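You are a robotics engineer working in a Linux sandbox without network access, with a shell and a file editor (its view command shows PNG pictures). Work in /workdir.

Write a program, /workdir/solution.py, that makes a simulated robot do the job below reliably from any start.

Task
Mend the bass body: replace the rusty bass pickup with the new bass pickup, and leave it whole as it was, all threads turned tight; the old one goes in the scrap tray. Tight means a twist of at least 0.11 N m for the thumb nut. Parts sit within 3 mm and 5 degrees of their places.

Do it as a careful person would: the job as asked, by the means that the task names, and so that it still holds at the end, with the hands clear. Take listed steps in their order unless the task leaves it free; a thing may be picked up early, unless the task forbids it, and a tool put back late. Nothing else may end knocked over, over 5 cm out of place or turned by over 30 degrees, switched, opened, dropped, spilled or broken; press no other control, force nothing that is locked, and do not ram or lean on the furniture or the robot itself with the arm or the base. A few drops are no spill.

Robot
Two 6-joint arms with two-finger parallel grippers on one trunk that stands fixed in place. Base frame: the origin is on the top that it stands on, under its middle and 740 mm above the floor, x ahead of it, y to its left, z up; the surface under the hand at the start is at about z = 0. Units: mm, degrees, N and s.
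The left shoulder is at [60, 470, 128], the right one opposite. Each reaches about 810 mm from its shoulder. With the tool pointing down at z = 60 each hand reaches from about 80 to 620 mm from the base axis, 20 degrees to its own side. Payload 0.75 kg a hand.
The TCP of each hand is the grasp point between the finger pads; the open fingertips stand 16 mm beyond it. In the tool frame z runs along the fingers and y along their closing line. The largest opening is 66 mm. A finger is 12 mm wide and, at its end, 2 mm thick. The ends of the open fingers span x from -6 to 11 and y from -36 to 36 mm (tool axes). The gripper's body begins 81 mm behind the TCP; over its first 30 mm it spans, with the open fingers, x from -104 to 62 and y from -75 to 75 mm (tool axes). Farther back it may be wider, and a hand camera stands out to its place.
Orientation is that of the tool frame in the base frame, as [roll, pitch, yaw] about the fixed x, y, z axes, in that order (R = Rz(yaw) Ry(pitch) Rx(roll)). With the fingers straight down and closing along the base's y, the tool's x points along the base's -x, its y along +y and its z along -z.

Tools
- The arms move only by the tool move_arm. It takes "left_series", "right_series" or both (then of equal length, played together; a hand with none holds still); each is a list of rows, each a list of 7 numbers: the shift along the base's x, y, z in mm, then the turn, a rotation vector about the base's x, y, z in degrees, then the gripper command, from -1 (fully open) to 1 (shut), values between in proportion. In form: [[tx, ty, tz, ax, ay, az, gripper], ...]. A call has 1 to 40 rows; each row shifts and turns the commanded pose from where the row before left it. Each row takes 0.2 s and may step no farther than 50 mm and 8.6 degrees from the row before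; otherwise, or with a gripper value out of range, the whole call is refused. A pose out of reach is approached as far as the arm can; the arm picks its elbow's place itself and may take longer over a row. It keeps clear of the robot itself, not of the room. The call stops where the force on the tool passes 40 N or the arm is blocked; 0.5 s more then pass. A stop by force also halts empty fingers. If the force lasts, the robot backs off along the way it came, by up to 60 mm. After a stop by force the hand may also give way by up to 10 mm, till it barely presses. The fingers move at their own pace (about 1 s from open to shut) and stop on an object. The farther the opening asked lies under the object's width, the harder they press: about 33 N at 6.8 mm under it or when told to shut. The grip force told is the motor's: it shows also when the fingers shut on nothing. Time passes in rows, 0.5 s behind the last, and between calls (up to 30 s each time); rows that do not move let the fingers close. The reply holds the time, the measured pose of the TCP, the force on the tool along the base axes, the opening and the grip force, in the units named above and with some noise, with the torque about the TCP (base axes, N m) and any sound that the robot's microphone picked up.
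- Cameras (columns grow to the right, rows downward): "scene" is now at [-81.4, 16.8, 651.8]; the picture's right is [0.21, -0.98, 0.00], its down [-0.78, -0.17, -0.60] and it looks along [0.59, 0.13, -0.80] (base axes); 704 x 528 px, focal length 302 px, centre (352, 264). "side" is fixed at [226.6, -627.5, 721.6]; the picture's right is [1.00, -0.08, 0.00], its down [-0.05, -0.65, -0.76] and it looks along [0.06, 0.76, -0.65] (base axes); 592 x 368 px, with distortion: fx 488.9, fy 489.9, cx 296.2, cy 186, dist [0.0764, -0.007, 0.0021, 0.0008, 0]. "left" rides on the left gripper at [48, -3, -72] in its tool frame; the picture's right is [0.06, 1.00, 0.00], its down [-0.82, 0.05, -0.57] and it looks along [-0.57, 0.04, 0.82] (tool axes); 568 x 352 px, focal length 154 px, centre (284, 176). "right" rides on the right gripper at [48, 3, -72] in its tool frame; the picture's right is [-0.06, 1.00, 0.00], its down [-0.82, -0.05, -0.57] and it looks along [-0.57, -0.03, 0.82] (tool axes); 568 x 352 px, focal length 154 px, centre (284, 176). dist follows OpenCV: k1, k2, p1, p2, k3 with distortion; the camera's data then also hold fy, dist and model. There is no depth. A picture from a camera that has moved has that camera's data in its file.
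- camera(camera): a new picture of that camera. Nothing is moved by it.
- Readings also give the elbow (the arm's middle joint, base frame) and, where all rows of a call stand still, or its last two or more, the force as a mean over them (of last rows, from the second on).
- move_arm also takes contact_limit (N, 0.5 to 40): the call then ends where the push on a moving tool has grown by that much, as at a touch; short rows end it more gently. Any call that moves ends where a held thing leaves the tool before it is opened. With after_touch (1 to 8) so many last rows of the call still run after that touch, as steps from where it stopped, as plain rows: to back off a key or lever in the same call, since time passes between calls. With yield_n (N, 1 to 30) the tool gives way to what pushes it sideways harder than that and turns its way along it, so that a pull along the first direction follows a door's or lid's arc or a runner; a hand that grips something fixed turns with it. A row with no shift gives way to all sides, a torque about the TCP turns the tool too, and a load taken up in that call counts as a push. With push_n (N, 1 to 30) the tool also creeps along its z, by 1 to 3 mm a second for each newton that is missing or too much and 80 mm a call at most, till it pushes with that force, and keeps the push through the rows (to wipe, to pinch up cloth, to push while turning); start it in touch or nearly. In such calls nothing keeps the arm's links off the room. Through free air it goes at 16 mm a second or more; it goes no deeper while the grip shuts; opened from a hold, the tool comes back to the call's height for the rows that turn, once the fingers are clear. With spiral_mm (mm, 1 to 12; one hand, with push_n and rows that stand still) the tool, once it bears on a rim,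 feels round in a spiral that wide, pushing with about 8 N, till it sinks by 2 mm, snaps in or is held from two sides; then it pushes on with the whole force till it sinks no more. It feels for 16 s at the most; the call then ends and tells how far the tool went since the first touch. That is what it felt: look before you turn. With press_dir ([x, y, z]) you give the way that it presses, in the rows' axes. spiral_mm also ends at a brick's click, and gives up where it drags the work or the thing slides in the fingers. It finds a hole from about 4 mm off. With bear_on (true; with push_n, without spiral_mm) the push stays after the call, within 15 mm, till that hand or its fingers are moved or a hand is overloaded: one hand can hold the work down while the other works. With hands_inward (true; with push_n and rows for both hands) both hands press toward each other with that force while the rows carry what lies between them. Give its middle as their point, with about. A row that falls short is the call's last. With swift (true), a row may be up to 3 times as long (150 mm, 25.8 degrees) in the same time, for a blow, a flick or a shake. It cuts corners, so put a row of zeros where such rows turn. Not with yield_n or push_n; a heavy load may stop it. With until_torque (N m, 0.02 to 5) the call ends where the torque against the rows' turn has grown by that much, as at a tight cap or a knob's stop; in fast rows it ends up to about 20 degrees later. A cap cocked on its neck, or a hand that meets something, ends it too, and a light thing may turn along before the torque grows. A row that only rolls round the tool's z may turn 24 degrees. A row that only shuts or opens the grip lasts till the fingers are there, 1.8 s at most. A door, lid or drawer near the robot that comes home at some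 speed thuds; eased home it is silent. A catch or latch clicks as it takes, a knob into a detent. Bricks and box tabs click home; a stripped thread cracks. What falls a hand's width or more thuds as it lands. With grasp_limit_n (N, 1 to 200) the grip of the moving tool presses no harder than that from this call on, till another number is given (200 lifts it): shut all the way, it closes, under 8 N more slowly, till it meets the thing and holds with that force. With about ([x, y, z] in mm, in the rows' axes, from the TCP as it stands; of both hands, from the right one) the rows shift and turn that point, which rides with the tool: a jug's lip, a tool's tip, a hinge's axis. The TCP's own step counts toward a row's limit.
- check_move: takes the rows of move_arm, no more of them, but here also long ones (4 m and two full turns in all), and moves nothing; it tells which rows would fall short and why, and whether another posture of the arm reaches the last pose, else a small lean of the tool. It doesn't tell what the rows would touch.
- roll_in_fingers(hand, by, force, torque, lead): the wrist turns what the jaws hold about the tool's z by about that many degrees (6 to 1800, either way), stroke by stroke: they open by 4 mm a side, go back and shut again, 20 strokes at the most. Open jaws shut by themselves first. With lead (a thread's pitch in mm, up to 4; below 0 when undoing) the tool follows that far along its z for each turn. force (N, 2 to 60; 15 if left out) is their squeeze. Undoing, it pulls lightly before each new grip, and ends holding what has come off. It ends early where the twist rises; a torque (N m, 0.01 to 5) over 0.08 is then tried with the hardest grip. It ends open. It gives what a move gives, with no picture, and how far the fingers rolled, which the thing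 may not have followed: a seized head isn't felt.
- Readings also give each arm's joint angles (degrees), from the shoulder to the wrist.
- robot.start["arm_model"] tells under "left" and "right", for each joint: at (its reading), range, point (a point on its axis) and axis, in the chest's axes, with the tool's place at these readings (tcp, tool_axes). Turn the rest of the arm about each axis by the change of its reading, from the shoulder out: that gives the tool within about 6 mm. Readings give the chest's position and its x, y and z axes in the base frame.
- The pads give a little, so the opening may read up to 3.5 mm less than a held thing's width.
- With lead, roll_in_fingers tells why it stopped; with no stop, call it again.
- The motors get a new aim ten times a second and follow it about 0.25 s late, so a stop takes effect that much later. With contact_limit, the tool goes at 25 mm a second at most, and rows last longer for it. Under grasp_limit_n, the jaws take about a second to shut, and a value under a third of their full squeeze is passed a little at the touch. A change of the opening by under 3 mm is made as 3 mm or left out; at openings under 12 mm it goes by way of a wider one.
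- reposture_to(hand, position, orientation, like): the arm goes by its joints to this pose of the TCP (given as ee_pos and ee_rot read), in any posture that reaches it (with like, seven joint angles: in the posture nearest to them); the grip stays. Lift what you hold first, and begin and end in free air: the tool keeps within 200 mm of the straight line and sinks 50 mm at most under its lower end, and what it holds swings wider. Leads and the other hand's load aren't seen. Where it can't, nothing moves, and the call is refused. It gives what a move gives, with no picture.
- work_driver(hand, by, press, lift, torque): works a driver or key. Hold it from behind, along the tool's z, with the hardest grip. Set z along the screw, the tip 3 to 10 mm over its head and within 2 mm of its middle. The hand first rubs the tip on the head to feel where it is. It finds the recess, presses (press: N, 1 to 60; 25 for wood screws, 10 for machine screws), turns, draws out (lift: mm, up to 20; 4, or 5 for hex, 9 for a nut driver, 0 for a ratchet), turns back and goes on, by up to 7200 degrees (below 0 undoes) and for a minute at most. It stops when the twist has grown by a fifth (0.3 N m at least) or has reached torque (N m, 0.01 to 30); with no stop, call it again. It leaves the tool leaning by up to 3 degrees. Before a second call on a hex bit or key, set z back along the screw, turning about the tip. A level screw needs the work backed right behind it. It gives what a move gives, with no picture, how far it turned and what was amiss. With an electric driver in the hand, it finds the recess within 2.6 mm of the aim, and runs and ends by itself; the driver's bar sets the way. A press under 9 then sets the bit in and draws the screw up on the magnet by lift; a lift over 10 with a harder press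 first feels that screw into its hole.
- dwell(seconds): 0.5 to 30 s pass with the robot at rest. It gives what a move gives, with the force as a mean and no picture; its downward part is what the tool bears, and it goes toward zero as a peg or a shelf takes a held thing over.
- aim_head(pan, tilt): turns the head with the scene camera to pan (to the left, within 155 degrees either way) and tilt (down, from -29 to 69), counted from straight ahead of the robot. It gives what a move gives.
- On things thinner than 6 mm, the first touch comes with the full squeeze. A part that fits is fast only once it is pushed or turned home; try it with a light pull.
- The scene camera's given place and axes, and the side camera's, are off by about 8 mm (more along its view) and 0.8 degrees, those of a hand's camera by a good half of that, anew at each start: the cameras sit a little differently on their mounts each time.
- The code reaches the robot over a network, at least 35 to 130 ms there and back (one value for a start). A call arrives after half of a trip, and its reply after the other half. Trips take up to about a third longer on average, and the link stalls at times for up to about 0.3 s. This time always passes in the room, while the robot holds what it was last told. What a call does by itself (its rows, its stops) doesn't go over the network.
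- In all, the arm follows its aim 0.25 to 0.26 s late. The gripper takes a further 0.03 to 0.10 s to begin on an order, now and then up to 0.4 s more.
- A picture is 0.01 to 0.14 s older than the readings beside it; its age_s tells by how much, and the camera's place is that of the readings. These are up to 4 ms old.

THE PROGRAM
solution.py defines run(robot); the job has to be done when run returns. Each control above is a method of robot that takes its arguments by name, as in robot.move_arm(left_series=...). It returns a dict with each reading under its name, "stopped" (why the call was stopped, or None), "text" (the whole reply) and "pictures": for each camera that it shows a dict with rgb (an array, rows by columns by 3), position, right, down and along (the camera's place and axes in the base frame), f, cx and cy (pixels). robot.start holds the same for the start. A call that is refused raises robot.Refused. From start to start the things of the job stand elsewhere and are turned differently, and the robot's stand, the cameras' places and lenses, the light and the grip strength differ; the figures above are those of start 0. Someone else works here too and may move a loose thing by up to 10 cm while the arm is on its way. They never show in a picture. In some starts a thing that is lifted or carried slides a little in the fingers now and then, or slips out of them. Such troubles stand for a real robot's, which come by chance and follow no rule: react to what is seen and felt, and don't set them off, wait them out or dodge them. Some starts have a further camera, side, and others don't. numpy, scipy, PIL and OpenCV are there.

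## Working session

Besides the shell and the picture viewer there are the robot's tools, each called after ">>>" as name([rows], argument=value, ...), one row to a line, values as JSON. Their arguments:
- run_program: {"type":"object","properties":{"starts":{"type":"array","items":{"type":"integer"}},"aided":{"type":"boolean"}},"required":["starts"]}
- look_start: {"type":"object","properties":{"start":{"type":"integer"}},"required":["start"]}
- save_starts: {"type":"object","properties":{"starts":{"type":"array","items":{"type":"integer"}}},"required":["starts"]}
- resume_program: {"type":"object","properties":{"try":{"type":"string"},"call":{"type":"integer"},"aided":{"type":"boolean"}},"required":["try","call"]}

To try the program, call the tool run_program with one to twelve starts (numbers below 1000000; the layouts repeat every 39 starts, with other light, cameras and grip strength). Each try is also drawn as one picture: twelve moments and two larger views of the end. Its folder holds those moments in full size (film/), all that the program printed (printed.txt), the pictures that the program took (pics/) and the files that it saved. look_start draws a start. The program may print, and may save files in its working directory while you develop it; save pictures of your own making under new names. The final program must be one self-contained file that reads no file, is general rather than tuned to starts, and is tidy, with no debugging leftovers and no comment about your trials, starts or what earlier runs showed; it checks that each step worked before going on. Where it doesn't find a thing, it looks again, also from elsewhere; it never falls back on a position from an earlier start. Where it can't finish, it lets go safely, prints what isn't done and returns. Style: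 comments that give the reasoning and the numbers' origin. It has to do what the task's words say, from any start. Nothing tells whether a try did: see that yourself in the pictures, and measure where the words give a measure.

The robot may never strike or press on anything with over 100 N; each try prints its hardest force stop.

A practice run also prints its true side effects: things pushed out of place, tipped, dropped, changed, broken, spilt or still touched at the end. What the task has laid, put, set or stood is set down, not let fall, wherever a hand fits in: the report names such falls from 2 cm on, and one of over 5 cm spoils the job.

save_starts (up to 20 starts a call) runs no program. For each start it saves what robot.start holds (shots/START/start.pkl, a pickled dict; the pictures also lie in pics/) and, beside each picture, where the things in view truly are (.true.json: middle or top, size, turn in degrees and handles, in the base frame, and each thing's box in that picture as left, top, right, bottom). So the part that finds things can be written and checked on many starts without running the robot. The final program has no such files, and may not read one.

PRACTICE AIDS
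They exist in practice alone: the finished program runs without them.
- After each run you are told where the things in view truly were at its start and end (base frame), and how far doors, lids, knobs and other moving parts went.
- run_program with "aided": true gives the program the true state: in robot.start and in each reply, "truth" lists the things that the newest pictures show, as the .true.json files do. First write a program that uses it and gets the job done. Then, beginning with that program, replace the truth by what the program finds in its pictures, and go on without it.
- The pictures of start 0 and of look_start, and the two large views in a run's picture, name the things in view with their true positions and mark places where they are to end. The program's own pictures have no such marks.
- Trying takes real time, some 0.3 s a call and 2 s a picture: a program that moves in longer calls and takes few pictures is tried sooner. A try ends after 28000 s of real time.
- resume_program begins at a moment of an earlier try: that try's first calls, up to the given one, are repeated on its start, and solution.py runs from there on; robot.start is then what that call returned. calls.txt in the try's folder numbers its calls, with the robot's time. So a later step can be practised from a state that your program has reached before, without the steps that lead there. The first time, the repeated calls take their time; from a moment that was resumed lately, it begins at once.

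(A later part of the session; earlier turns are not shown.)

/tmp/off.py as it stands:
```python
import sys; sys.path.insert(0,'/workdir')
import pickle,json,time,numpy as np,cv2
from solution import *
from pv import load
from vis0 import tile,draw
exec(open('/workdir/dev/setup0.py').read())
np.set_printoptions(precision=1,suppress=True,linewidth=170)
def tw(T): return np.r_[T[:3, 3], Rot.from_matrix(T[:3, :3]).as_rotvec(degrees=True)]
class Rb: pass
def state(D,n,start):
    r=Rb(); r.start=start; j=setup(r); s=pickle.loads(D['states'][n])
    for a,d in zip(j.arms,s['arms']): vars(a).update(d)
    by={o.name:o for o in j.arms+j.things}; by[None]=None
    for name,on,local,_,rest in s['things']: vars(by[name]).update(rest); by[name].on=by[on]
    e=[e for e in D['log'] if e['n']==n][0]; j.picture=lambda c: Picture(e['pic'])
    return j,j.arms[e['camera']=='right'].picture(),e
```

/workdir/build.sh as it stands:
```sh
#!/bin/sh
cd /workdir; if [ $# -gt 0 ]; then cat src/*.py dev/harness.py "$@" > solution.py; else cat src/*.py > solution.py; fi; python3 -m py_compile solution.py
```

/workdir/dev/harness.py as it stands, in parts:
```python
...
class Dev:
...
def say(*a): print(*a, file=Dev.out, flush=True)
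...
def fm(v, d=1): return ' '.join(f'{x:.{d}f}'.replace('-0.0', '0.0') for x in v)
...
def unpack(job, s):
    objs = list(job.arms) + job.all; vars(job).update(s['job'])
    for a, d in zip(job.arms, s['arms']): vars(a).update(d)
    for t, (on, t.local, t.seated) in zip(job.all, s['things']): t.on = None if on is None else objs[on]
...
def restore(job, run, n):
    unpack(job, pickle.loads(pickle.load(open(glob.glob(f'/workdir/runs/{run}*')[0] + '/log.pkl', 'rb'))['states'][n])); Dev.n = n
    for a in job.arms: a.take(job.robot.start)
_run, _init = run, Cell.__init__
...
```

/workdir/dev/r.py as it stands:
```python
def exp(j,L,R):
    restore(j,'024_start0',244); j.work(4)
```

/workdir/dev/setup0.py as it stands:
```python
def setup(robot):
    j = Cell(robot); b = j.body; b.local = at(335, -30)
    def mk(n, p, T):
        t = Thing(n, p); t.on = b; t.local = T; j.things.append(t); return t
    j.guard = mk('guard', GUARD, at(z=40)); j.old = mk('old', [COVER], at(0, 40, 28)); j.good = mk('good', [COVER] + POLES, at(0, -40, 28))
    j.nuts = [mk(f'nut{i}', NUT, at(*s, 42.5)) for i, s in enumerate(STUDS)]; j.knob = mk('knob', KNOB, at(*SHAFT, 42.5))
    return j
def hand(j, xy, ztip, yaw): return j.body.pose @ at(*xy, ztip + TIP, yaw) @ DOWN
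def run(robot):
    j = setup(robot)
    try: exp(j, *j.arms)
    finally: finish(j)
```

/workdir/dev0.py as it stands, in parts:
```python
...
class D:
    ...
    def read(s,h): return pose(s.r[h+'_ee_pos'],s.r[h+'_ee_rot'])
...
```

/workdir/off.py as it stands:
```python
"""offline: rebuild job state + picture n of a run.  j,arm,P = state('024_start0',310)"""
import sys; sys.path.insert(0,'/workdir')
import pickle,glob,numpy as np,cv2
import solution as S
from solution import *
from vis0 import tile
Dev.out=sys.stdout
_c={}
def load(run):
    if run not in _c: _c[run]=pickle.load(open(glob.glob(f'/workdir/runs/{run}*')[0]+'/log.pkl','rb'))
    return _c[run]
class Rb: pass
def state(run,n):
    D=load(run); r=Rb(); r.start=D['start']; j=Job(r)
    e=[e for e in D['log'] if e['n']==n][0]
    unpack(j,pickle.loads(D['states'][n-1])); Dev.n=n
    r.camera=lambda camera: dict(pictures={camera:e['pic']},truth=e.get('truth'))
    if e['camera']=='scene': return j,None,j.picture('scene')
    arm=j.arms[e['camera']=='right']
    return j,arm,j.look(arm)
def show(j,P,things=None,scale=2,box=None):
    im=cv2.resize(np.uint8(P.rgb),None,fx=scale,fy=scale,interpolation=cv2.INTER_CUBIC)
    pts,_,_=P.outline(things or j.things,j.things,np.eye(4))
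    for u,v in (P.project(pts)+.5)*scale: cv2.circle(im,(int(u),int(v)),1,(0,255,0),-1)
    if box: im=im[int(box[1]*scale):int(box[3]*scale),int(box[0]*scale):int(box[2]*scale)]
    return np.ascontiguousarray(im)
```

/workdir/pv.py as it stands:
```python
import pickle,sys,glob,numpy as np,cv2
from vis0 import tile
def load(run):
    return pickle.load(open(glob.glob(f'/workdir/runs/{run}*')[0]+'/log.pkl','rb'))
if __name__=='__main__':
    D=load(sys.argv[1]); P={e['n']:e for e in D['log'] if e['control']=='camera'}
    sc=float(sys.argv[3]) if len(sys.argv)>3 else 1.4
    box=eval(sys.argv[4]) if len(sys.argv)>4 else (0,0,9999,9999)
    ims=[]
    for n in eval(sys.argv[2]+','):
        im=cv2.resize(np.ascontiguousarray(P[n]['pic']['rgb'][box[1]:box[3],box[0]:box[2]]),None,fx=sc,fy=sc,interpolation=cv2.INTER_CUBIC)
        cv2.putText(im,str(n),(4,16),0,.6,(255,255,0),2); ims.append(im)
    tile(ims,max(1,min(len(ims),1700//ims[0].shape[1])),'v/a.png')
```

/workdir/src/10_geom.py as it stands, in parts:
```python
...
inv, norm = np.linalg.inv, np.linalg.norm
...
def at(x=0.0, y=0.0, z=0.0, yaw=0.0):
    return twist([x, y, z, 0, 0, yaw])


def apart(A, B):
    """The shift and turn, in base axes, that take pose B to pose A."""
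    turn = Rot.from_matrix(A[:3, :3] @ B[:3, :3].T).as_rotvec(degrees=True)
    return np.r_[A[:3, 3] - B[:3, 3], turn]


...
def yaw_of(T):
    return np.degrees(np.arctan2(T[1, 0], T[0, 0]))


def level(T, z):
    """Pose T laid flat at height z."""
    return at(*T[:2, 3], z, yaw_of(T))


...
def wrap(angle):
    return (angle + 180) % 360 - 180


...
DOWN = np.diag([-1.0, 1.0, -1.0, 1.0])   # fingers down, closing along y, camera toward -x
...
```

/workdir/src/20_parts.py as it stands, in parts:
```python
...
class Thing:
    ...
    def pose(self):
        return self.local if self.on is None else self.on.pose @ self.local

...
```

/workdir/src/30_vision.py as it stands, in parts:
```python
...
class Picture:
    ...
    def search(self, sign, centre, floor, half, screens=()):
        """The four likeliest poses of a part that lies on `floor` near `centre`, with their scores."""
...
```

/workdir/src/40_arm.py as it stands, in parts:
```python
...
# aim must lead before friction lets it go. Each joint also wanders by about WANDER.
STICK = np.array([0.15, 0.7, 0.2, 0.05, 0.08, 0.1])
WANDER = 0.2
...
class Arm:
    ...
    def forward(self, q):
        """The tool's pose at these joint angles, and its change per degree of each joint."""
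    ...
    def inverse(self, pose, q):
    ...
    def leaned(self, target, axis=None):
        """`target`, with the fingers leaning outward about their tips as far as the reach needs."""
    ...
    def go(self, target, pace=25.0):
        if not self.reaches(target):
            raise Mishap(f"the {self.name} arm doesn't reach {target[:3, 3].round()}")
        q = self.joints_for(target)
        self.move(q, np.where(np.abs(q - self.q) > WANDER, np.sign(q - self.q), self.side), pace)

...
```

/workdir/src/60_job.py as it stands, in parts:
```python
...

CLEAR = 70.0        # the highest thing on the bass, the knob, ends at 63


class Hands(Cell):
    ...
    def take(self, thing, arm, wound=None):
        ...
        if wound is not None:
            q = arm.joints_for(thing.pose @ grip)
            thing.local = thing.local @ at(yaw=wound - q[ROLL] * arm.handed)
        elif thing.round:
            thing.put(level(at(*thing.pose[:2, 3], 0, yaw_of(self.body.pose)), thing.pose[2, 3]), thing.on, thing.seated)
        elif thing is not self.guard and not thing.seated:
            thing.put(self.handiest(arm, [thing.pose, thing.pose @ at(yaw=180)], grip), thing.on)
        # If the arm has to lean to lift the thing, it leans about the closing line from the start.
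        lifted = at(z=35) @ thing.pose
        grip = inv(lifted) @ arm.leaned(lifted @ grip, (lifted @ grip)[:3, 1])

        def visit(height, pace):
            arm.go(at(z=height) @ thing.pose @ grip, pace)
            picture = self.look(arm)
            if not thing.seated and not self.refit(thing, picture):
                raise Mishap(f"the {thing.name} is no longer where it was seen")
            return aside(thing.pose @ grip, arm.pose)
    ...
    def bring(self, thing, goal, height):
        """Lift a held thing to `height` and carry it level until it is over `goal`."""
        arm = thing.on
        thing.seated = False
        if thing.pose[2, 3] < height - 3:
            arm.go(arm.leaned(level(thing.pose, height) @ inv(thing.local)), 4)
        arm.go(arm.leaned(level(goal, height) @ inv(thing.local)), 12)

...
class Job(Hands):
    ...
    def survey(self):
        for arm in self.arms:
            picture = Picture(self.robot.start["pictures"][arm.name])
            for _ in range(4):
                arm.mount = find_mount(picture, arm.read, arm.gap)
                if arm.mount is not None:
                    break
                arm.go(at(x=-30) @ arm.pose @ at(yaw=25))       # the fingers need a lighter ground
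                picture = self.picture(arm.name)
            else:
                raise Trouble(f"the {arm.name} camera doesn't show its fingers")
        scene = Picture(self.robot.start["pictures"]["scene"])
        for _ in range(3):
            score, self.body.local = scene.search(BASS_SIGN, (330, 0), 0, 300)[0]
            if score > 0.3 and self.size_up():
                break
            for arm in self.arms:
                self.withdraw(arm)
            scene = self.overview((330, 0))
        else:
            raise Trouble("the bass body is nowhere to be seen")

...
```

```bash
cd /workdir; cat > /tmp/sag.py <<'E'
import sys; sys.path.insert(0,'/workdir')
from off import *
import re
run=sys.argv[1]
D=load(run); r=Rb(); r.start=D['start']; j=Job(r)
rows=[]; prev={}
for line in open(glob.glob(f'runs/{run}*')[0]+'/trace.txt'):
    w=line.split()
    if len(w)>2 and w[1] in 'LR' and w[0].isdigit():
        n=int(w[0]); unpack(j,pickle.loads(D['states'][n])); a=j.arms[w[1]=='R']
        qa=a.inverse(a.aim,a.q); pq=prev.get(w[1],a.q); prev[w[1]]=a.q
        if re.search(r'(travel|bring|off|knob)\.go',w[2]):
            T=a.forward(a.q)[0]; reach=norm((T[:3,3]-a.shoulder)[:2])
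            Dev.out.write(f"{n} {w[1]} {'*' if a.load else ' '} reach {reach:.0f} z {T[2,3]:.0f} q {fm(a.q[1:4],0)} dq {fm((a.q-pq)[:4])} lead {fm((qa-a.q),2)}\n")
E
python3 /tmp/sag.py 024 | awk 'NR<=24 || NR>=38'
```

```text
1 L   reach 266 z 203 q -17 113 0 dq 0.0 0.0 0.0 0.0 lead -0.27 -0.81 0.81 0.01 -1.15 0.08
2 R   reach 511 z 153 q 33 55 -0 dq 0.0 0.0 0.0 0.0 lead 0.09 0.50 0.01 0.06 -0.78 0.17
4 R   reach 267 z 207 q -19 114 -1 dq -8.0 -52.2 58.3 -0.9 lead 0.05 -0.31 0.70 0.03 -0.94 0.06
5 L   reach 560 z 145 q 46 34 0 dq 12.9 63.0 -78.5 0.0 lead 0.03 -0.45 0.25 0.03 -0.68 0.28
7 L   reach 463 z 90 q 24 83 4 dq 6.3 -22.2 49.4 4.2 lead 0.11 -1.38 0.12 0.21 -0.77 0.24
14 R   reach 449 z 110 q 7 110 24 dq 9.7 25.8 -3.9 25.1 lead 0.41 0.95 -0.78 0.59 -1.09 -0.53
16 R   reach 451 z 65 q 11 114 31 dq 0.2 4.4 4.4 6.3 lead 0.29 1.13 -0.25 0.34 -0.84 -0.41
23 L * reach 467 z 85 q 25 83 5 dq 0.1 -0.5 -1.6 0.0 lead -0.10 -1.42 -0.33 0.02 -0.50 0.04
24 R   reach 449 z 112 q 7 110 24 dq -0.1 -5.6 -4.1 -5.6 lead 0.09 -0.28 -0.97 0.67 -0.81 -0.51
25 R   reach 274 z 205 q -18 113 -0 dq -10.4 -24.1 2.7 -24.6 lead 0.12 -0.32 0.79 -0.33 -1.05 0.39
26 L * reach 420 z 88 q 16 96 5 dq -6.2 -8.7 12.9 -0.1 lead -0.28 -1.40 0.52 0.02 -1.06 0.01
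34 L   reach 539 z 91 q 40 55 4 dq -8.4 25.3 -41.8 -0.5 lead -0.26 -0.11 -0.15 0.10 -1.04 -0.34
127 L * reach 500 z 81 q 31 73 4 dq -4.3 -7.9 13.9 0.0 lead -0.23 -1.14 -0.39 0.14 -0.54 0.02
135 L   reach 267 z 211 q -18 112 5 dq -1.8 -48.1 38.9 0.2 lead -0.70 -0.38 0.50 0.15 -0.94 -0.26
136 R   reach 417 z 86 q 16 97 -1 dq 17.0 33.2 -15.8 -1.2 lead -0.10 0.47 -0.36 0.35 -1.49 0.16
225 R * reach 414 z 76 q 15 99 -1 dq -12.2 0.4 0.3 -0.7 lead 0.24 0.77 -1.01 -0.50 -0.65 0.69
233 R   reach 557 z 86 q 45 47 -1 dq 3.5 31.2 -51.6 0.2 lead 0.61 0.65 -1.70 -0.17 0.07 0.54
241 R * reach 556 z 88 q 45 47 -1 dq 0.1 -0.2 -4.9 -0.1 lead 0.47 -1.36 -0.68 -0.21 -0.85 0.72
242 R * reach 329 z 99 q -2 118 -1 dq 18.8 -46.6 70.7 0.4 lead 0.55 0.03 0.06 -0.40 -1.30 1.25
243 R * reach 326 z 28 q 6 124 -1 dq 0.2 7.9 6.0 0.0 lead 0.35 1.19 -0.12 -0.44 -1.50 1.15
247 L   reach 217 z 114 q -23 136 4 dq 17.4 -5.1 23.4 -0.1 lead -0.82 0.47 0.51 0.34 -1.85 -0.91
249 L   reach 530 z 80 q 39 60 5 dq -3.2 62.1 -75.6 0.3 lead -0.55 0.86 -2.08 0.11 0.46 -0.24
259 L * reach 531 z 96 q 39 57 5 dq 0.1 -0.9 -4.9 -0.1 lead -0.27 -1.20 -1.85 0.27 0.05 -0.30
260 L * reach 213 z 114 q -25 137 5 dq 7.5 -64.1 80.4 0.1 lead -0.57 0.56 0.22 -0.17 -1.50 -0.88
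291 L * reach 207 z 100 q -24 139 4 dq 3.9 0.6 0.2 -0.2 lead -0.11 1.09 0.37 0.06 -1.67 -0.57
293 L * reach 206 z 100 q -24 139 4 dq -3.7 -0.1 0.1 0.1 lead -0.80 1.21 -0.30 0.35 -1.52 -0.47
296 L * reach 208 z 102 q -24 138 5 dq 4.2 1.2 0.6 0.2 lead -0.40 1.32 0.39 0.05 -1.90 -0.90
298 L * reach 463 z 94 q 24 82 5 dq -12.5 47.8 -56.0 0.0 lead -0.23 1.02 -1.48 0.23 -0.59 0.37
301 L * reach 463 z 99 q 24 82 5 dq 0.0 -0.4 -0.3 0.0 lead -0.47 -0.80 -0.80 0.24 -0.94 -0.61
302 L * reach 214 z 110 q -25 138 5 dq 10.7 -48.2 55.4 -0.1 lead 0.06 0.97 0.07 0.06 -1.48 -0.45
304 L * reach 207 z 103 q -24 138 4 dq -2.6 0.8 0.7 -0.2 lead -0.49 1.71 0.02 0.30 -1.74 -0.52
306 L   reach 207 z 102 q -24 139 4 dq 4.0 0.1 0.2 0.0 lead 0.00 0.00 0.00 0.00 0.00 0.00
309 L   reach 214 z 104 q -22 136 4 dq -3.2 2.7 -1.7 -0.1 lead -0.86 -0.66 0.39 0.65 -0.67 -0.49
311 L   reach 265 z 198 q -17 114 4 dq -17.4 4.3 -22.4 0.1 lead -1.22 -0.37 0.03 0.80 -0.49 -0.80
314 L   reach 205 z 109 q -25 138 4 dq 2.5 -8.1 24.3 0.0 lead -1.18 -1.25 0.85 1.02 -0.67 -1.37
316 L   reach 252 z 91 q -12 131 7 dq 21.5 13.8 -7.7 2.4 lead -0.92 -0.40 0.34 0.69 -0.67 -0.97
```

```bash
cd /workdir; cat > /tmp/sag2.py <<'E'
import sys; sys.path.insert(0,'/workdir')
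from off import *
D=load('024'); r=Rb(); r.start=D['start']; j=Job(r)
for k,ns in ((0,[1,2,5,7,8,26,34,35,127,135,136,150,180,210,238,239,244,245,247,249,250,252,258,259,260,298,301,302]),(1,[2,4,5,13,14,25,26,80,135,136,137,225,232,233,234,236,241,242,243,244,260,300])):
  for n in ns:
    unpack(j,pickle.loads(D['states'][n])); a=j.arms[k]
    say(n,'LR'[k],fm(a.read[:3,3],0),'| aim-read',fm(apart(a.aim,a.read)),'| yaw',fm([yaw_of(a.read@DOWN)],0),'sag',fm(a.sag,2))
E
python3 /tmp/sag2.py
```

```text
1 L 249 282 203 | aim-read 0.7 1.1 -0.5 -0.8 -0.8 0.4 | yaw -0 sag -0.12 -0.11 0.61 0.01 -1.07 0.18
2 L 249 283 202 | aim-read 0.8 0.9 -0.3 -0.8 -0.8 0.4 | yaw -0 sag -0.12 -0.11 0.61 0.01 -1.07 0.18
5 L 359 -4 145 | aim-read 1.2 -1.1 3.2 -0.7 -0.5 0.3 | yaw -0 sag -0.15 -0.63 0.53 0.01 -0.92 0.18
7 L 250 48 90 | aim-read -0.1 -3.2 10.7 -1.9 -0.7 0.2 | yaw 5 sag -0.10 -0.66 0.23 0.07 -0.80 0.16
8 L 250 47 90 | aim-read -0.4 -3.9 8.3 -1.8 -0.7 0.1 | yaw 5 sag 0.03 -0.54 0.10 0.10 -0.87 0.12
26 L 270 106 88 | aim-read 2.8 -0.5 7.8 -1.6 -1.1 0.4 | yaw 5 sag -0.12 -0.65 0.13 0.05 -0.85 0.05
34 L 401 53 91 | aim-read 4.5 -1.9 1.9 -1.1 -0.8 0.0 | yaw 150 sag 0.09 -0.69 0.06 0.12 -1.04 -0.10
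35 L 402 52 83 | aim-read 3.1 -0.4 -2.6 -0.7 -0.4 0.2 | yaw 150 sag -0.11 -0.71 0.23 0.18 -1.15 -0.13
127 L 405 108 81 | aim-read 4.4 -2.1 12.1 -1.5 -1.4 0.3 | yaw -48 sag -0.16 -0.54 -0.58 0.10 -0.55 0.02
135 L 243 276 211 | aim-read 2.6 1.4 -0.8 -0.7 -0.5 0.5 | yaw 4 sag -0.42 0.05 -0.46 0.08 -0.51 -0.31
136 L 243 276 211 | aim-read 3.0 1.0 -0.6 -0.7 -0.5 0.4 | yaw 4 sag -0.42 0.05 -0.46 0.08 -0.51 -0.31
150 L 242 278 211 | aim-read 4.1 -0.3 -0.5 -0.7 -0.6 0.4 | yaw 4 sag -0.42 0.05 -0.46 0.08 -0.51 -0.31
180 L 241 278 212 | aim-read 4.4 -0.9 -1.3 -0.6 -0.6 0.3 | yaw 4 sag -0.42 0.05 -0.46 0.08 -0.51 -0.31
210 L 241 278 212 | aim-read 4.4 -1.0 -1.5 -0.6 -0.5 0.2 | yaw 5 sag -0.42 0.05 -0.46 0.08 -0.51 -0.31
238 L 241 278 212 | aim-read 4.4 -1.0 -1.6 -0.6 -0.5 0.2 | yaw 5 sag -0.42 0.05 -0.46 0.08 -0.51 -0.31
239 L 241 278 212 | aim-read 4.4 -1.0 -1.6 -0.6 -0.5 0.2 | yaw 5 sag -0.42 0.05 -0.46 0.08 -0.51 -0.31
244 L 241 278 212 | aim-read 4.4 -1.0 -1.6 -0.6 -0.5 0.2 | yaw 5 sag -0.42 0.05 -0.46 0.08 -0.51 -0.31
245 L 241 278 212 | aim-read 4.4 -1.0 -1.6 -0.6 -0.5 0.2 | yaw 5 sag -0.42 0.05 -0.46 0.08 -0.51 -0.31
247 L 154 274 114 | aim-read 3.8 -2.1 -4.1 -0.9 -0.3 0.2 | yaw 6 sag -0.69 0.61 0.07 0.19 -1.14 -0.66
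249 L 331 15 80 | aim-read 7.5 -3.1 2.9 -0.7 -0.3 0.3 | yaw 5 sag -0.54 0.38 -0.98 0.12 -0.38 -0.40
250 L 331 12 77 | aim-read 4.8 -3.6 1.4 -0.9 -0.3 0.1 | yaw 5 sag -0.50 0.10 -0.98 0.14 -0.28 -0.40
252 L 332 11 62 | aim-read 4.0 -2.7 -2.1 -0.5 0.2 0.1 | yaw 5 sag -0.51 0.13 -1.16 0.28 -0.13 -0.43
258 L 331 11 62 | aim-read 3.8 -3.9 3.7 -1.2 -0.5 -0.1 | yaw 5 sag -0.36 0.10 -1.05 0.24 -0.31 -0.18
259 L 330 12 96 | aim-read 5.3 -5.4 21.0 -2.7 -1.4 0.0 | yaw 5 sag -0.39 -0.20 -1.35 0.28 -0.17 -0.19
260 L 135 270 114 | aim-read 4.3 -2.5 -3.0 -0.6 -0.6 -0.3 | yaw -105 sag -0.55 0.53 -0.67 0.08 -0.80 -0.49
298 L 330 94 94 | aim-read 6.3 -6.3 -0.8 -0.9 -0.5 0.7 | yaw 5 sag -0.29 0.53 -0.58 0.15 -1.23 -0.23
301 L 330 94 99 | aim-read 7.1 -4.1 10.7 -2.2 -1.4 0.0 | yaw 6 sag -0.30 0.21 -0.59 0.17 -1.12 -0.47
302 L 144 273 110 | aim-read 2.5 -3.7 -3.8 -0.4 -0.3 -0.3 | yaw -106 sag -0.26 0.94 -0.36 0.08 -1.26 -0.41
2 R 364 -60 153 | aim-read 2.2 2.0 -4.6 0.2 -0.1 -0.3 | yaw 0 sag 0.06 -0.20 -0.19 0.06 -0.70 0.27
4 R 249 -282 207 | aim-read -0.1 0.3 -2.1 0.4 -0.4 0.0 | yaw 0 sag 0.13 0.10 0.15 0.07 -0.78 0.21
5 R 249 -282 206 | aim-read 0.3 0.8 -1.7 0.5 -0.5 0.0 | yaw 0 sag 0.13 0.10 0.15 0.07 -0.78 0.21
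13 R 248 -283 206 | aim-read 0.9 1.7 -1.6 0.6 -0.5 0.0 | yaw 0 sag 0.13 0.10 0.15 0.07 -0.78 0.21
14 R 271 -73 110 | aim-read 1.4 7.7 -0.9 0.9 -0.5 0.2 | yaw -0 sag 0.19 0.17 -0.21 0.31 -0.90 -0.11
25 R 254 -277 205 | aim-read 0.5 -0.4 -2.5 0.2 -0.6 -0.2 | yaw 1 sag 0.19 0.37 0.02 0.11 -0.99 0.06
26 R 254 -277 205 | aim-read 0.7 -0.1 -2.4 0.3 -0.6 -0.2 | yaw 1 sag 0.19 0.37 0.02 0.11 -0.99 0.06
80 R 252 -279 206 | aim-read 1.8 2.0 -3.1 0.3 -0.5 -0.1 | yaw 1 sag 0.19 0.37 0.02 0.11 -0.99 0.06
135 R 252 -279 206 | aim-read 1.8 2.1 -3.2 0.3 -0.5 -0.2 | yaw 1 sag 0.19 0.37 0.02 0.11 -0.99 0.06
136 R 259 -104 86 | aim-read 2.8 6.2 -1.6 1.4 -0.4 -0.4 | yaw -99 sag 0.03 0.07 0.07 0.25 -1.20 0.00
137 R 261 -102 79 | aim-read 2.6 1.8 -5.9 0.5 0.1 -0.4 | yaw -100 sag -0.11 0.04 0.04 0.25 -1.21 0.07
225 R 333 -159 76 | aim-read 4.6 5.7 -0.6 0.4 -0.9 -0.2 | yaw 62 sag 0.18 0.07 -0.61 0.07 -0.90 0.57
232 R 334 -159 89 | aim-read 3.5 7.8 10.0 1.3 -1.6 -0.3 | yaw 62 sag 0.39 0.13 -0.78 -0.46 -0.61 1.00
233 R 401 -29 86 | aim-read -0.6 8.1 2.7 0.8 -0.8 0.1 | yaw 91 sag 0.42 0.04 -1.14 -0.34 -0.38 0.82
234 R 401 -27 83 | aim-read -1.7 6.1 -1.8 0.4 -0.6 -0.1 | yaw 92 sag 0.44 0.08 -0.95 -0.34 -0.44 0.83
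236 R 398 -28 61 | aim-read -0.6 7.0 12.7 1.6 -1.6 -0.5 | yaw 92 sag 0.46 -0.25 -0.74 -0.42 -0.56 0.95
241 R 398 -28 88 | aim-read 0.6 7.2 17.1 2.2 -1.9 -0.2 | yaw 91 sag 0.39 -0.45 -0.61 -0.34 -0.75 0.79
242 R 165 -158 98 | aim-read -0.6 4.7 0.1 1.1 -0.7 -0.5 | yaw 92 sag 0.39 0.11 -0.38 -0.39 -0.99 0.97
243 R 162 -160 28 | aim-read 0.3 4.0 -6.2 0.3 -0.4 -0.5 | yaw 93 sag 0.30 0.30 -0.35 -0.44 -1.20 1.01
244 R 162 -163 21 | aim-read 0.2 4.1 -8.0 -0.3 -0.2 -0.5 | yaw 92 sag 0.30 0.30 -0.35 -0.44 -1.20 1.01
260 R 162 -163 21 | aim-read 0.2 4.1 -8.0 -0.3 -0.2 -0.5 | yaw 92 sag 0.30 0.30 -0.35 -0.44 -1.20 1.01
300 R 162 -163 21 | aim-read 0.2 4.1 -7.9 -0.3 -0.1 -0.6 | yaw 93 sag 0.30 0.30 -0.35 -0.44 -1.20 1.01
```

```bash
cd /workdir; cat > /tmp/sag3.py <<'E'
import sys; sys.path.insert(0,'/workdir')
from off import *
import re
data=[]
for run in sys.argv[1:]:
    D=load(run); r=Rb(); r.start=D['start']; j=Job(r); seq={'L':[],'R':[]}; prev={}
    for line in open(glob.glob(f'runs/{run}*')[0]+'/trace.txt'):
        w=line.split()
        if len(w)>2 and w[1] in 'LR' and w[0].isdigit():
            n=int(w[0]); unpack(j,pickle.loads(D['states'][n])); a=j.arms[w[1]=='R']
            pq=prev.get(w[1],a.q0); prev[w[1]]=a.q.copy()
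            if line.rstrip().endswith('!') or 'feel' in w[2]: seq[w[1]].append(None)
            elif re.search(r'\.(go|settle)',w[2]):
                qa=a.inverse(a.aim,a.q); T,J=a.forward(a.q)
                seq[w[1]].append(dict(n=n,lead=wrap(qa-a.q),side=a.side.copy(),J=J,q=a.q.copy(),dq=a.q-pq,load=a.load is not None,far=norm(apart(T,a.forward(pq)[0])[:3])))
    data+=list(seq.values())
def evaluate(stick,p0j,p0c,qj,qc,qm,R,prior=np.zeros(6)):
    errs=[]
    for seq in data:
        x=np.r_[prior,0,0,0]; P=np.diag(np.r_[[p0j]*6,[p0c]*3]**2.)
        for e in seq:
            if e is None: x=np.zeros(9); P=np.diag(np.r_[[p0j]*6,[p0c]*3]**2.); continue
            H=np.c_[np.eye(6),inv(e['J'])[:,:3]]
            P=P+np.diag(np.r_[[qj**2+(qm*e['far']/100)**2]*6,[qc**2]*3])
            y=e['lead']-stick*e['side']-H@x
            errs.append(np.r_[e['far'],e['n'],e['J']@y])
            K=P@H.T@inv(H@P@H.T+np.diag(R)**2); x=x+K@y; P=P-K@H@P
    E=np.array(errs); far=E[:,0]>100; mid=(E[:,0]>8)&~far; near=E[:,0]<=8
    return ' | '.join(f"{k} n{m.sum()} xy {np.sqrt((E[m,2:4]**2).sum(1).mean()):.2f} z {np.sqrt((E[m,4]**2).mean()):.2f} max {np.abs(E[m,4]).max():.1f} tilt {np.sqrt((E[m,5:7]**2).sum(1).mean()):.2f}" for k,m in (('far',far),('mid',mid),('near',near)))
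R=np.array([.2,.2,.2,.2,.2,.2])
say('joint  ',evaluate(STICK,1,0,.14,0,0,R))
for qj,qc,qm in ((.02,.5,.03),(.02,.3,.1),(.05,.5,.05),(.1,.7,.05),(.1,.3,.0),(.14,1,0),(.02,1,0)):
    say('mixed',qj,qc,qm,evaluate(STICK,.7,3,qj,qc,qm,R))
for st in ([.15,.7,.2,.05,.08,.1],[.15,.6,.2,.05,.08,.1],[.15,.8,.2,.05,.08,.1],[.15,.7,.35,.05,.08,.1],[.15,.7,.1,.05,.08,.1],[.1,.7,.2,.05,.08,.1],[.15,.7,.2,.1,.15,.1]):
    say(st,evaluate(np.array(st),.7,3,.05,.5,.05,R))
E
python3 /tmp/sag3.py 024
```

```text
joint   far n20 xy 2.82 z 7.27 max 13.2 tilt 0.95 | mid n68 xy 1.36 z 2.48 max 8.7 tilt 0.48 | near n48 xy 0.93 z 2.04 max 6.6 tilt 0.26
mixed 0.02 0.5 0.03 far n20 xy 1.94 z 4.90 max 11.2 tilt 0.88 | mid n68 xy 1.52 z 2.24 max 8.5 tilt 0.46 | near n48 xy 1.14 z 1.74 max 6.0 tilt 0.28
mixed 0.02 0.3 0.1 far n20 xy 2.18 z 5.50 max 11.2 tilt 0.94 | mid n68 xy 1.30 z 2.13 max 8.3 tilt 0.45 | near n48 xy 1.07 z 1.73 max 5.6 tilt 0.25
mixed 0.05 0.5 0.05 far n20 xy 1.99 z 5.02 max 11.2 tilt 0.90 | mid n68 xy 1.39 z 2.25 max 8.7 tilt 0.45 | near n48 xy 1.08 z 1.72 max 5.8 tilt 0.26
mixed 0.1 0.7 0.05 far n20 xy 2.07 z 5.09 max 11.2 tilt 0.94 | mid n68 xy 1.41 z 2.38 max 8.8 tilt 0.47 | near n48 xy 1.06 z 1.77 max 6.2 tilt 0.25
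mixed 0.1 0.3 0.0 far n20 xy 1.95 z 5.13 max 11.2 tilt 0.92 | mid n68 xy 1.37 z 2.33 max 8.6 tilt 0.47 | near n48 xy 1.02 z 1.75 max 6.2 tilt 0.26
mixed 0.14 1 0 far n20 xy 2.11 z 5.05 max 11.2 tilt 0.95 | mid n68 xy 1.48 z 2.47 max 8.9 tilt 0.48 | near n48 xy 1.05 z 1.84 max 6.6 tilt 0.26
mixed 0.02 1 0 far n20 xy 2.02 z 4.85 max 11.2 tilt 0.88 | mid n68 xy 1.80 z 2.37 max 8.5 tilt 0.48 | near n48 xy 1.35 z 1.85 max 6.3 tilt 0.31
[0.15, 0.7, 0.2, 0.05, 0.08, 0.1] far n20 xy 1.99 z 5.02 max 11.2 tilt 0.90 | mid n68 xy 1.39 z 2.25 max 8.7 tilt 0.45 | near n48 xy 1.08 z 1.72 max 5.8 tilt 0.26
[0.15, 0.6, 0.2, 0.05, 0.08, 0.1] far n20 xy 2.00 z 4.40 max 9.4 tilt 0.82 | mid n68 xy 1.42 z 2.75 max 9.8 tilt 0.47 | near n48 xy 1.08 z 1.64 max 5.1 tilt 0.25
[0.15, 0.8, 0.2, 0.05, 0.08, 0.1] far n20 xy 1.98 z 5.70 max 12.9 tilt 1.00 | mid n68 xy 1.36 z 1.99 max 7.6 tilt 0.47 | near n48 xy 1.07 z 2.01 max 6.6 tilt 0.29
[0.15, 0.7, 0.35, 0.05, 0.08, 0.1] far n20 xy 1.75 z 4.30 max 9.5 tilt 0.80 | mid n68 xy 1.14 z 1.94 max 8.0 tilt 0.43 | near n48 xy 1.04 z 1.80 max 6.1 tilt 0.31
[0.15, 0.7, 0.1, 0.05, 0.08, 0.1] far n20 xy 2.31 z 5.54 max 12.3 tilt 0.99 | mid n68 xy 1.82 z 2.60 max 9.1 tilt 0.50 | near n48 xy 1.34 z 1.84 max 5.7 tilt 0.27
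[0.1, 0.7, 0.2, 0.05, 0.08, 0.1] far n20 xy 2.03 z 5.03 max 11.2 tilt 0.90 | mid n68 xy 1.38 z 2.25 max 8.7 tilt 0.45 | near n48 xy 1.12 z 1.72 max 5.8 tilt 0.26
[0.15, 0.7, 0.2, 0.1, 0.15, 0.1] far n20 xy 1.97 z 5.00 max 11.2 tilt 0.92 | mid n68 xy 1.58 z 2.24 max 8.7 tilt 0.48 | near n48 xy 1.24 z 1.71 max 5.8 tilt 0.26
```

```bash
cd /workdir; python3 - <<'E'
p='dev/harness.py'; s=open(p).read()
s=s.replace('''    unpack(job, pickle.loads(pickle.load(open(glob.glob(f'/workdir/runs/{run}*')[0] + '/log.pkl', 'rb'))['states'][n])); Dev.n = n
''','''    D = pickle.load(open(glob.glob(f'/workdir/runs/{run}*')[0] + '/log.pkl', 'rb'))
    unpack(job, pickle.loads(D['states'][n])); Dev.n = n
    job.robot.start.setdefault('pictures', {})['scene'] = D['start']['pictures']['scene']
''')
open(p,'w').write(s)
p='src/40_arm.py'; s=open(p).read()
s=s.replace('STICK = np.array([0.15, 0.7, 0.2,','STICK = np.array([0.15, 0.7, 0.3,')
open(p,'w').write(s)
p='src/60_job.py'; s=open(p).read()
s=s.replace('''CLEAR = 70.0        # the highest thing on the bass, the knob, ends at 63
''','''# The highest thing on the bass, the knob, ends at 63, and a long move may sag by 13 mm.
CLEAR = 78.0
''')
s=s.replace('''        if thing.pose[2, 3] < height - 3:
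            arm.go(arm.leaned(level(thing.pose, height) @ inv(thing.local)), 4)
''','''        for _ in range(3):
            if thing.pose[2, 3] < height - 4:
                arm.go(arm.leaned(level(thing.pose, height) @ inv(thing.local)), 5)
''')
s=s.replace("lifted = at(z=35) @ thing.pose","lifted = level(thing.pose, CLEAR)")
open(p,'w').write(s)
E
./build.sh dev/r.py
```

```text
(no output)
```

>>> resume_program(try="024_start0", call=244, aided=true)

```text
start 0: the program ran to its end; ended at 1008 s after 315 calls; force stops 0; side effects: none; picture: runs/026_start0/film.png
truly, at the start (base frame, mm): bass pickguard middle [326.0, -40.0, 49.0], turned -90.0 degrees; bass pickup middle [335.0, -70.0, 42.0], turned -90.0 degrees; bass pickup middle [438.0, 366.0, 14.0], turned -31.0 degrees; thumb nut middle [403.0, 51.0, 48.0], turned -90.0 degrees; thumb nut middle [263.0, -107.0, 48.0], turned -90.0 degrees; volume knob middle [253.0, 43.0, 53.0], turned -90.0 degrees; rusty bass pickup middle [335.0, 10.0, 42.0], turned -90.0 degrees; scrap tray top [145.0, 277.0, 4.0], turned 159.0 degrees; bass body middle [336.0, -22.0, 27.0], turned -90.0 degrees; scrap tray middle [145.0, 277.0, 12.0], turned 159.0 degrees; bushing nut middle [275.0, -275.0, 20.0], turned -90.0 degrees; bushing nut middle [225.0, -275.0, 20.0], turned -90.0 degrees; string retainer middle [321.0, -275.0, 14.0], turned -180.0 degrees; parts board middle [295.0, -305.0, 10.0], turned -90.0 degrees; string nut middle [365.0, -305.0, 18.0], turned 0.0 degrees; bushing nut middle [275.0, -330.0, 20.0], turned -90.0 degrees
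truly, at the end (base frame, mm): bass pickguard middle [321.0, -46.0, 49.0], turned -89.0 degrees; bass pickup middle [332.0, -75.0, 42.0], turned -89.0 degrees; bass pickup middle [329.0, 5.0, 42.0], turned -88.0 degrees; thumb nut middle [397.0, 48.0, 48.0], turned -108.0 degrees; thumb nut middle [261.0, -114.0, 48.0], turned 21.0 degrees; volume knob middle [247.0, 36.0, 53.0], turned -89.0 degrees; rusty bass pickup middle [145.0, 279.0, 18.0], turned 159.0 degrees; scrap tray top [145.0, 277.0, 4.0], turned 159.0 degrees; bushing nut middle [275.0, -275.0, 20.0], turned -90.0 degrees; bushing nut middle [225.0, -275.0, 20.0], turned -90.0 degrees; bushing nut middle [275.0, -330.0, 20.0], turned -90.0 degrees; bushing nut middle [225.0, -330.0, 20.0], turned -90.0 degrees; string retainer middle [321.0, -275.0, 14.0], turned -180.0 degrees; truss rod cover middle [321.0, -328.0, 17.0], turned -90.0 degrees; parts board middle [295.0, -305.0, 10.0], turned -90.0 degrees; string nut middle [365.0, -305.0, 18.0], turned 0.0 degrees
[418] thumb nut tightened with 0.29 N m
[528] thumb nut tightened with 0.25 N m
steps at 244 265 299 314 343 420 449 528 556
```

```bash
cd /workdir; cp -r src old/src_b; awk '$1<=350 || $1=="==" || $1=="!!"' runs/026_start0/trace.txt | cut -c1-230
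```

```text
== 244 (4, 'put the rusty pickup in the scrap tray')
245 R places_to_look.overview *[-236.9 -133.1 0.8|0.3 0.8 0.2] F[0 -1 8] M-0.02 g11.3 
246   cand scrap tray [149 277 0 158] [357 -39 0 0] [517 -67 0 0] [345 -195 0 112]
247 L travel.go [-168.2 306.1 97.4|-0.6 0.5 0.0] F[2 -2 1] M-0.05 g32.6 
248   look [0.0 0.0 0.0 0.0 0.0 0.0] 16/42 UNSURE
248   cand scrap tray [146 278 0 158]
248   refit scrap tray [-0.5 -0.2 3.0 0.2 0.2 1.0] 60/65 
248   refit scrap tray [0.0 0.0 0.0 0.0 0.0 0.0] 46/70 FAILED
249 L travel.go [1.4 42.1 70.2|0.6 -0.8 -0.1] F[-3 6 -1] M0.0 g48.5 
250 L visit.go [0.6 41.7 58.2|0.3 -0.6 -0.2] F[4 -5 0] M-0.02 g48.5 
251   look [-0.6 1.4 -0.1 -0.1 -0.1 -0.4] 187/218 
252 L visit.go [1.1 39.9 43.2|0.0 0.0 0.2] F[-0 -0 2] M-0.03 g48.5 
253   look [0.0 0.1 0.0 0.1 -0.1 0.0] 163/209 
254 L take.settle [0.8 40.6 43.8|0.1 -0.2 0.1] F[-2 3 -0] M0.02 g48.5 
255 L take.jaws [0.9 40.0 44.9|0.1 -0.3 0.0] F[-2 3 0] M0.01 g33.4 
256 L bring.go *[-1.2 40.6 70.4|0.5 -0.6 -0.2] F[1 -2 -3] M0.0 g33.4 
257 L bring.go *[-0.4 39.1 77.8|-0.1 0.2 -0.2] F[5 -8 -1] M-0.02 g33.4 
258 L bring.go *[-184.1 302.1 86.0|-0.7 1.6 -111.5] F[1 -4 -1] M0.0 g33.4 
259   look [0.0 0.0 0.0 0.0 0.0 0.0] 34/59 UNSURE
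259   refit scrap tray [1.2 1.5 0.7 0.2 -0.1 -0.2] 48/53 
260 L hover.go *[-185.8 310.3 11.9|-0.2 0.8 -112.0] F[-0 0 1] M-0.04 g33.4 
261   look [0.0 0.0 0.0 0.0 0.0 0.0] 0/9 UNSURE
261   refit rusty pickup [0.1 0.7 -1.5 2.0 0.3 0.1] 51/72 
262 L hover.settle *[-184.5 307.3 9.0|0.0 0.1 -112.0] F[0 -3 -1] M-0.02 g33.4 
263 L lay.dip *[-185.4 310.4 3.8|0.5 -1.1 -111.7] F[-1 4 13] M0.0 g33.4 
264 L let_go.jaws [-186.4 310.6 19.1|0.3 0.3 -111.8] F[-0 -1 2] M-0.04 g49.2 
265 L rise.go [-185.8 310.0 42.7|-0.2 1.2 -111.7] F[0 -0 -1] M-0.01 g49.2 
== 265 (5, 'put the new pickup in')
266 R places_to_look.overview *[-237.2 -132.8 0.8|0.3 0.8 0.2] F[-0 1 8] M-0.01 g11.3 
267   cand new pickup [452 373 0 60] [648 -149 0 165]
268 L rise.go [-185.1 309.1 83.3|-0.2 1.6 -111.5] F[1 -1 -3] M0.02 g49.2 
269 L travel.go [133.3 404.8 80.0|1.0 -0.4 -0.2] F[-4 0 -1] M0.01 g49.2 
270   look [0.0 0.0 0.0 0.0 0.0 0.0] 0/10 UNSURE
270   cand new pickup [439 368 0 60]
270   refit new pickup [1.0 -1.3 -2.2 -0.2 -0.5 -1.7] 116/123 
271 L travel.go [108.2 398.7 81.7|-0.1 -0.2 57.6] F[5 -0 0] M0.02 g49.2 
272 L visit.go [107.9 397.8 33.7|-0.4 0.1 58.2] F[1 0 2] M-0.03 g49.2 
273   look [0.0 0.0 0.0 0.0 0.0 0.0] 0/0 UNSURE
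273   refit new pickup [-0.2 0.2 0.9 0.6 0.6 0.1] 119/127 
274 L visit.go [105.8 397.8 13.3|0.5 -0.4 58.4] F[-3 0 0] M0.0 g49.2 
275   look [0.0 0.0 0.0 0.0 0.0 0.0] 0/0 UNSURE
275   refit new pickup [-0.1 0.0 0.3 0.3 0.1 0.1] 120/127 
276 L take.settle [109.2 397.1 15.7|-0.1 -0.6 58.5] F[-0 0 -0] M0.01 g49.2 
277 L take.jaws [110.5 396.5 15.7|-0.4 -0.6 58.4] F[-0 0 -0] M0.03 g33.4 
278 L bring.go *[110.5 396.7 75.8|0.1 -0.4 58.3] F[0 0 -3] M0.01 g33.4 
279 L bring.go *[1.0 38.9 73.0|0.2 -0.1 0.1] F[-4 5 -2] M0.0 g33.4 
280   look [0.1 -0.2 -0.3 -0.3 0.1 0.0] 198/207 
280   refit new pickup [0.5 0.1 -0.2 -0.2 0.0 0.1] 108/114 
281 L hover.go *[1.5 39.2 41.8|0.0 0.4 -0.2] F[1 -0 1] M0.02 g33.4 
282   look [0.0 0.3 0.1 0.1 -0.1 -0.1] 134/157 
282   refit new pickup [0.0 0.0 0.0 0.0 0.0 0.0] 109/114 
283 L hover.settle *[1.7 39.2 45.9|-0.3 0.1 -0.1] F[-2 3 -2] M0.01 g33.4 
284 L hover.settle *[1.4 39.6 42.6|-0.3 0.1 -0.1] F[0 -1 -1] M-0.01 g33.4 
285 L hover.settle *[1.0 40.2 43.0|-0.2 -0.1 0.0] F[-3 4 -2] M0.02 g33.4 
286 L hover.settle *[1.1 39.1 43.4|-0.2 0.2 0.0] F[-2 1 -2] M-0.04 g33.4 
287 L hover.settle *[-1.2 39.7 41.6|0.3 0.1 0.1] F[1 -2 -1] M-0.01 g33.4 
288 L hover.settle *[0.1 39.6 44.9|0.1 0.0 0.2] F[-2 4 -2] M0.02 g33.4 
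289 L hover.settle *[0.1 39.6 40.9|-0.1 0.0 -0.1] F[2 -2 -1] M0.02 g33.4 
290 L hover.settle *[0.4 39.3 45.2|-0.1 0.0 -0.1] F[-2 4 -2] M0.02 g33.4 
291 L hover.settle *[0.1 39.5 41.3|-0.1 0.0 0.0] F[2 -3 -1] M-0.01 g33.4 
292 L hover.settle *[0.1 39.8 42.9|0.0 -0.1 0.1] F[-1 2 -1] M-0.04 g33.4 
293 L fit_in.dip *[-0.3 40.9 35.1|0.5 -0.9 0.1] F[-3 5 -2] M-0.02 g33.4 
294 L fit_in.bear *[-0.2 41.3 29.4|0.6 -1.2 0.1] F[1 -2 1] M-0.02 g33.4 
295 L new_in.bear *[-0.7 41.3 27.0|0.6 -1.1 0.1] F[-2 1 7] M0.03 g33.4 
296 L let_go.jaws [-0.1 44.4 40.6|0.8 -1.8 0.1] F[-2 4 7] M-0.04 g48.7 
297 L rise.go [-0.2 44.0 56.2|0.9 -2.0 0.0] F[2 -1 -3] M0.0 g49.2 
298 L rise.go [0.1 44.0 80.7|0.9 -2.0 0.1] F[1 -1 -3] M0.01 g49.2 
299 L travel.go [-82.3 312.7 190.4|-1.0 1.0 -0.2] F[2 -2 2] M0.01 g49.2 
== 299 (6, 'put the pickguard back')
300 R bring.go *[-237.8 -132.5 80.2|0.2 -0.1 0.0] F[1 0 -3] M-0.01 g11.3 
301 R bring.go *[-109.2 -0.9 70.3|-0.1 0.3 -0.1] F[-3 -5 -2] M-0.02 g11.3 
302   look [0.8 1.1 1.1 -0.6 0.6 -0.2] 106/130 
302   refit pickguard [0.2 0.1 -0.2 2.0 -0.5 0.1] 152/160 
303 R bring.go *[-108.2 0.0 74.9|0.2 0.4 -0.2] F[-2 -5 -2] M-0.02 g11.3 
304 R bring.go *[2.0 -0.5 73.9|0.0 0.2 -0.5] F[-4 -7 -2] M-0.01 g11.3 
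305 R hover.go *[0.2 1.2 57.6|-0.1 0.0 -0.1] F[5 7 -1] M-0.03 g11.3 
306   look [0.0 0.0 0.0 0.0 0.0 0.0] 60/122 53/116 38/88 UNSURE
306   refit pickguard [-0.1 0.1 0.0 0.1 0.0 0.0] 156/159 
307 R hover.settle *[0.2 0.2 59.9|0.0 0.0 -0.1] F[-3 -3 -3] M-0.01 g11.3 
308 R fit_in.dip *[0.5 0.5 55.0|0.2 0.2 -0.1] F[-2 -2 0] M-0.03 g11.3 
309 R fit_in.bear *[0.4 0.1 48.6|0.4 0.7 -0.3] F[1 2 1] M0.0 g11.3 
310 R fit_in.bear *[-0.6 0.0 42.9|0.8 1.1 -0.5] F[-1 -3 2] M-0.05 g11.3 
311 R fit_in.bear *[-0.6 0.3 41.8|0.7 1.0 -0.5] F[-1 -1 6] M0.03 g11.3 
312 R guard_on.bear *[-0.6 0.2 41.7|0.7 1.1 -0.5] F[-1 -1 6] M0.03 g11.3 
313 R let_go.jaws [66.6 -2.8 45.7|1.1 3.0 89.7] F[2 3 -0] M0.05 g27.1 
314 R rise.go [66.8 -1.9 66.0|1.1 2.8 89.6] F[1 2 -1] M0.0 g27.1 
== 314 (7, 'put a thumb nut back')
315 R rise.go [66.7 -2.5 81.6|1.1 3.0 89.5] F[1 2 -1] M-0.03 g33.1 
316 R travel.go [17.6 -128.7 95.4|-0.8 -0.5 0.3] F[4 5 1] M0.02 g33.1 
317   look [0.1 -0.3 -2.3 0.3 -1.1 0.6] 337/376 
317   cand thumb nut [342 -159 28 0] [327 -281 0 0] [404 -143 42 0]
317   refit thumb nut [0.5 -0.5 -0.1 0.0 0.0 0.0] 29/40 
317   refit thumb nut [0.0 0.0 0.0 0.0 0.0 0.0] 20/40 FAILED
317   refit thumb nut [0.0 0.0 0.0 0.0 0.0 0.0] 11/40 FAILED
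318 R visit.go [3.9 -128.4 50.8|-0.6 0.0 0.0] F[-0 1 2] M0.0 g33.1 
319   look [-0.5 0.0 0.1 0.0 -0.4 -0.2] 147/186 
319   refit thumb nut [-0.6 0.2 -0.1 0.0 0.0 0.0] 29/40 
320 R visit.go [0.7 -127.6 34.9|-0.2 -0.1 0.1] F[1 0 2] M0.01 g33.1 
321   look [0.0 -0.3 1.2 -0.9 0.8 0.3] 120/162 
321   refit thumb nut [0.6 -0.5 0.1 0.0 0.0 0.0] 24/40 
322 R take.settle [2.2 -130.5 31.0|0.3 0.3 0.1] F[3 3 0] M-0.02 g33.1 
323 R take.settle [2.2 -130.6 31.2|0.3 0.4 -0.1] F[-0 -1 -1] M-0.04 g33.1 
324 R take.settle [1.7 -130.0 31.5|0.3 0.4 0.0] F[-1 -1 -1] M-0.02 g33.1 
325 R take.jaws [2.5 -129.5 31.7|-0.1 0.3 -0.1] F[1 1 0] M-0.01 g17.8 
326   look [0.2 0.2 0.1 -0.1 0.0 0.0] 94/118 
326   refit thumb nut [-0.5 0.0 1.2 0.0 0.0 0.0] 18/25 
327 R bring.go *[0.8 -129.9 58.0|0.0 0.0 -0.1] F[-0 -0 -3] M-0.02 g17.8 
328 R bring.go *[-71.2 -75.2 63.1|-0.8 -0.6 -0.2] F[0 2 -2] M-0.01 g17.8 
329 R start_thread.roll *[-70.7 -75.8 65.6|-0.7 0.4 -137.4] F[-0 -1 -0] M-0.03 g17.8 
330 R hover.go *[-72.9 -77.0 55.3|-0.2 0.5 -137.3] F[0 0 2] M0.01 g17.8 
331   look [0.5 -0.5 -0.5 0.6 1.4 -0.3] 101/131 
331   refit thumb nut [0.1 0.2 0.2 0.0 0.0 0.0] 23/25 
332 R hover.settle *[-72.7 -76.5 53.7|0.4 0.2 -137.6] F[1 2 1] M-0.01 g17.8 
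333 R hover.settle *[-72.2 -76.9 53.6|0.0 0.5 -137.1] F[1 2 0] M-0.01 g17.8 
334 R fit_in.dip *[-72.2 -76.8 50.6|0.1 0.7 -137.1] F[-2 -3 14] M-0.03 g17.8 
335 R fit_in.bear *[-72.2 -76.7 50.6|0.1 0.7 -137.1] F[1 -0 12] M-0.03 g17.8 
336 R fit_in.feel *[-71.1 -77.8 48.1|0.2 0.5 -136.6] F[0 1 3] M0.01 g17.3 the right tool went since the first touch: [1.2, -1.0, -2.8] | stopped in row 3 (right hand): it sank and bears again, or is held from two sides!
337 R start_thread.bear *[-71.1 -77.8 48.0|0.3 0.4 -136.5] F[2 1 13] M0.04 g17.3 
338 R start_thread.roll *[-71.0 -76.7 46.6|1.2 0.2 -100.5] F[2 4 11] M-0.02 g16.6 
339 R start_thread.bear *[-71.0 -76.9 46.8|1.8 -0.1 -100.6] F[-0 0 -11] M0.04 g16.6 
340 R end_stroke.bear *[-71.1 -76.9 46.7|2.3 -0.4 -100.5] F[-1 -2 0] M0.01 g16.6 
341 R let_go.jaws [-71.5 -78.4 49.1|2.7 -0.3 -100.6] F[-0 -3 0] M0.01 g32.6 
342 R rise.go [-73.4 -78.3 64.0|3.5 -0.2 -100.6] F[0 0 -2] M0.02 g32.6 
343 R end_stroke.roll [-70.9 -75.4 67.3|2.4 -0.4 -139.7] F[2 4 -0] M0.01 g32.6 
== 343 (8, 'tighten that thumb nut')
344 R visit.go [-70.4 -76.6 68.4|-0.5 -0.1 -136.6] F[3 4 -1] M-0.02 g32.6 
345   look [0.0 1.5 0.5 -0.4 -0.6 0.1] 154/218 
346 R visit.go [-70.7 -77.6 52.0|-0.2 0.0 -136.4] F[0 1 1] M0.01 g32.6 
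347   look [-0.3 -0.6 -0.5 0.2 0.3 -0.3] 119/174 
348 R take.settle [-71.9 -77.3 51.2|-0.2 -0.2 -136.6] F[1 3 0] M-0.01 g32.6 
349 R take.jaws [-71.8 -77.4 51.2|-0.3 -0.2 -136.6] F[2 2 2] M-0.01 g17.3 
350 R screw_down.bear *[-71.9 -77.4 46.8|-0.1 -0.1 -136.6] F[0 0 7] M-0.02 g17.3 
!! thumb nut tightened with 0.29 N m
== 420 (9, 'put a thumb nut back')
== 449 (10, 'tighten that thumb nut')
!! thumb nut tightened with 0.25 N m
== 528 (11, 'put the volume knob back')
== 556 (12, 'press the volume knob home')
```

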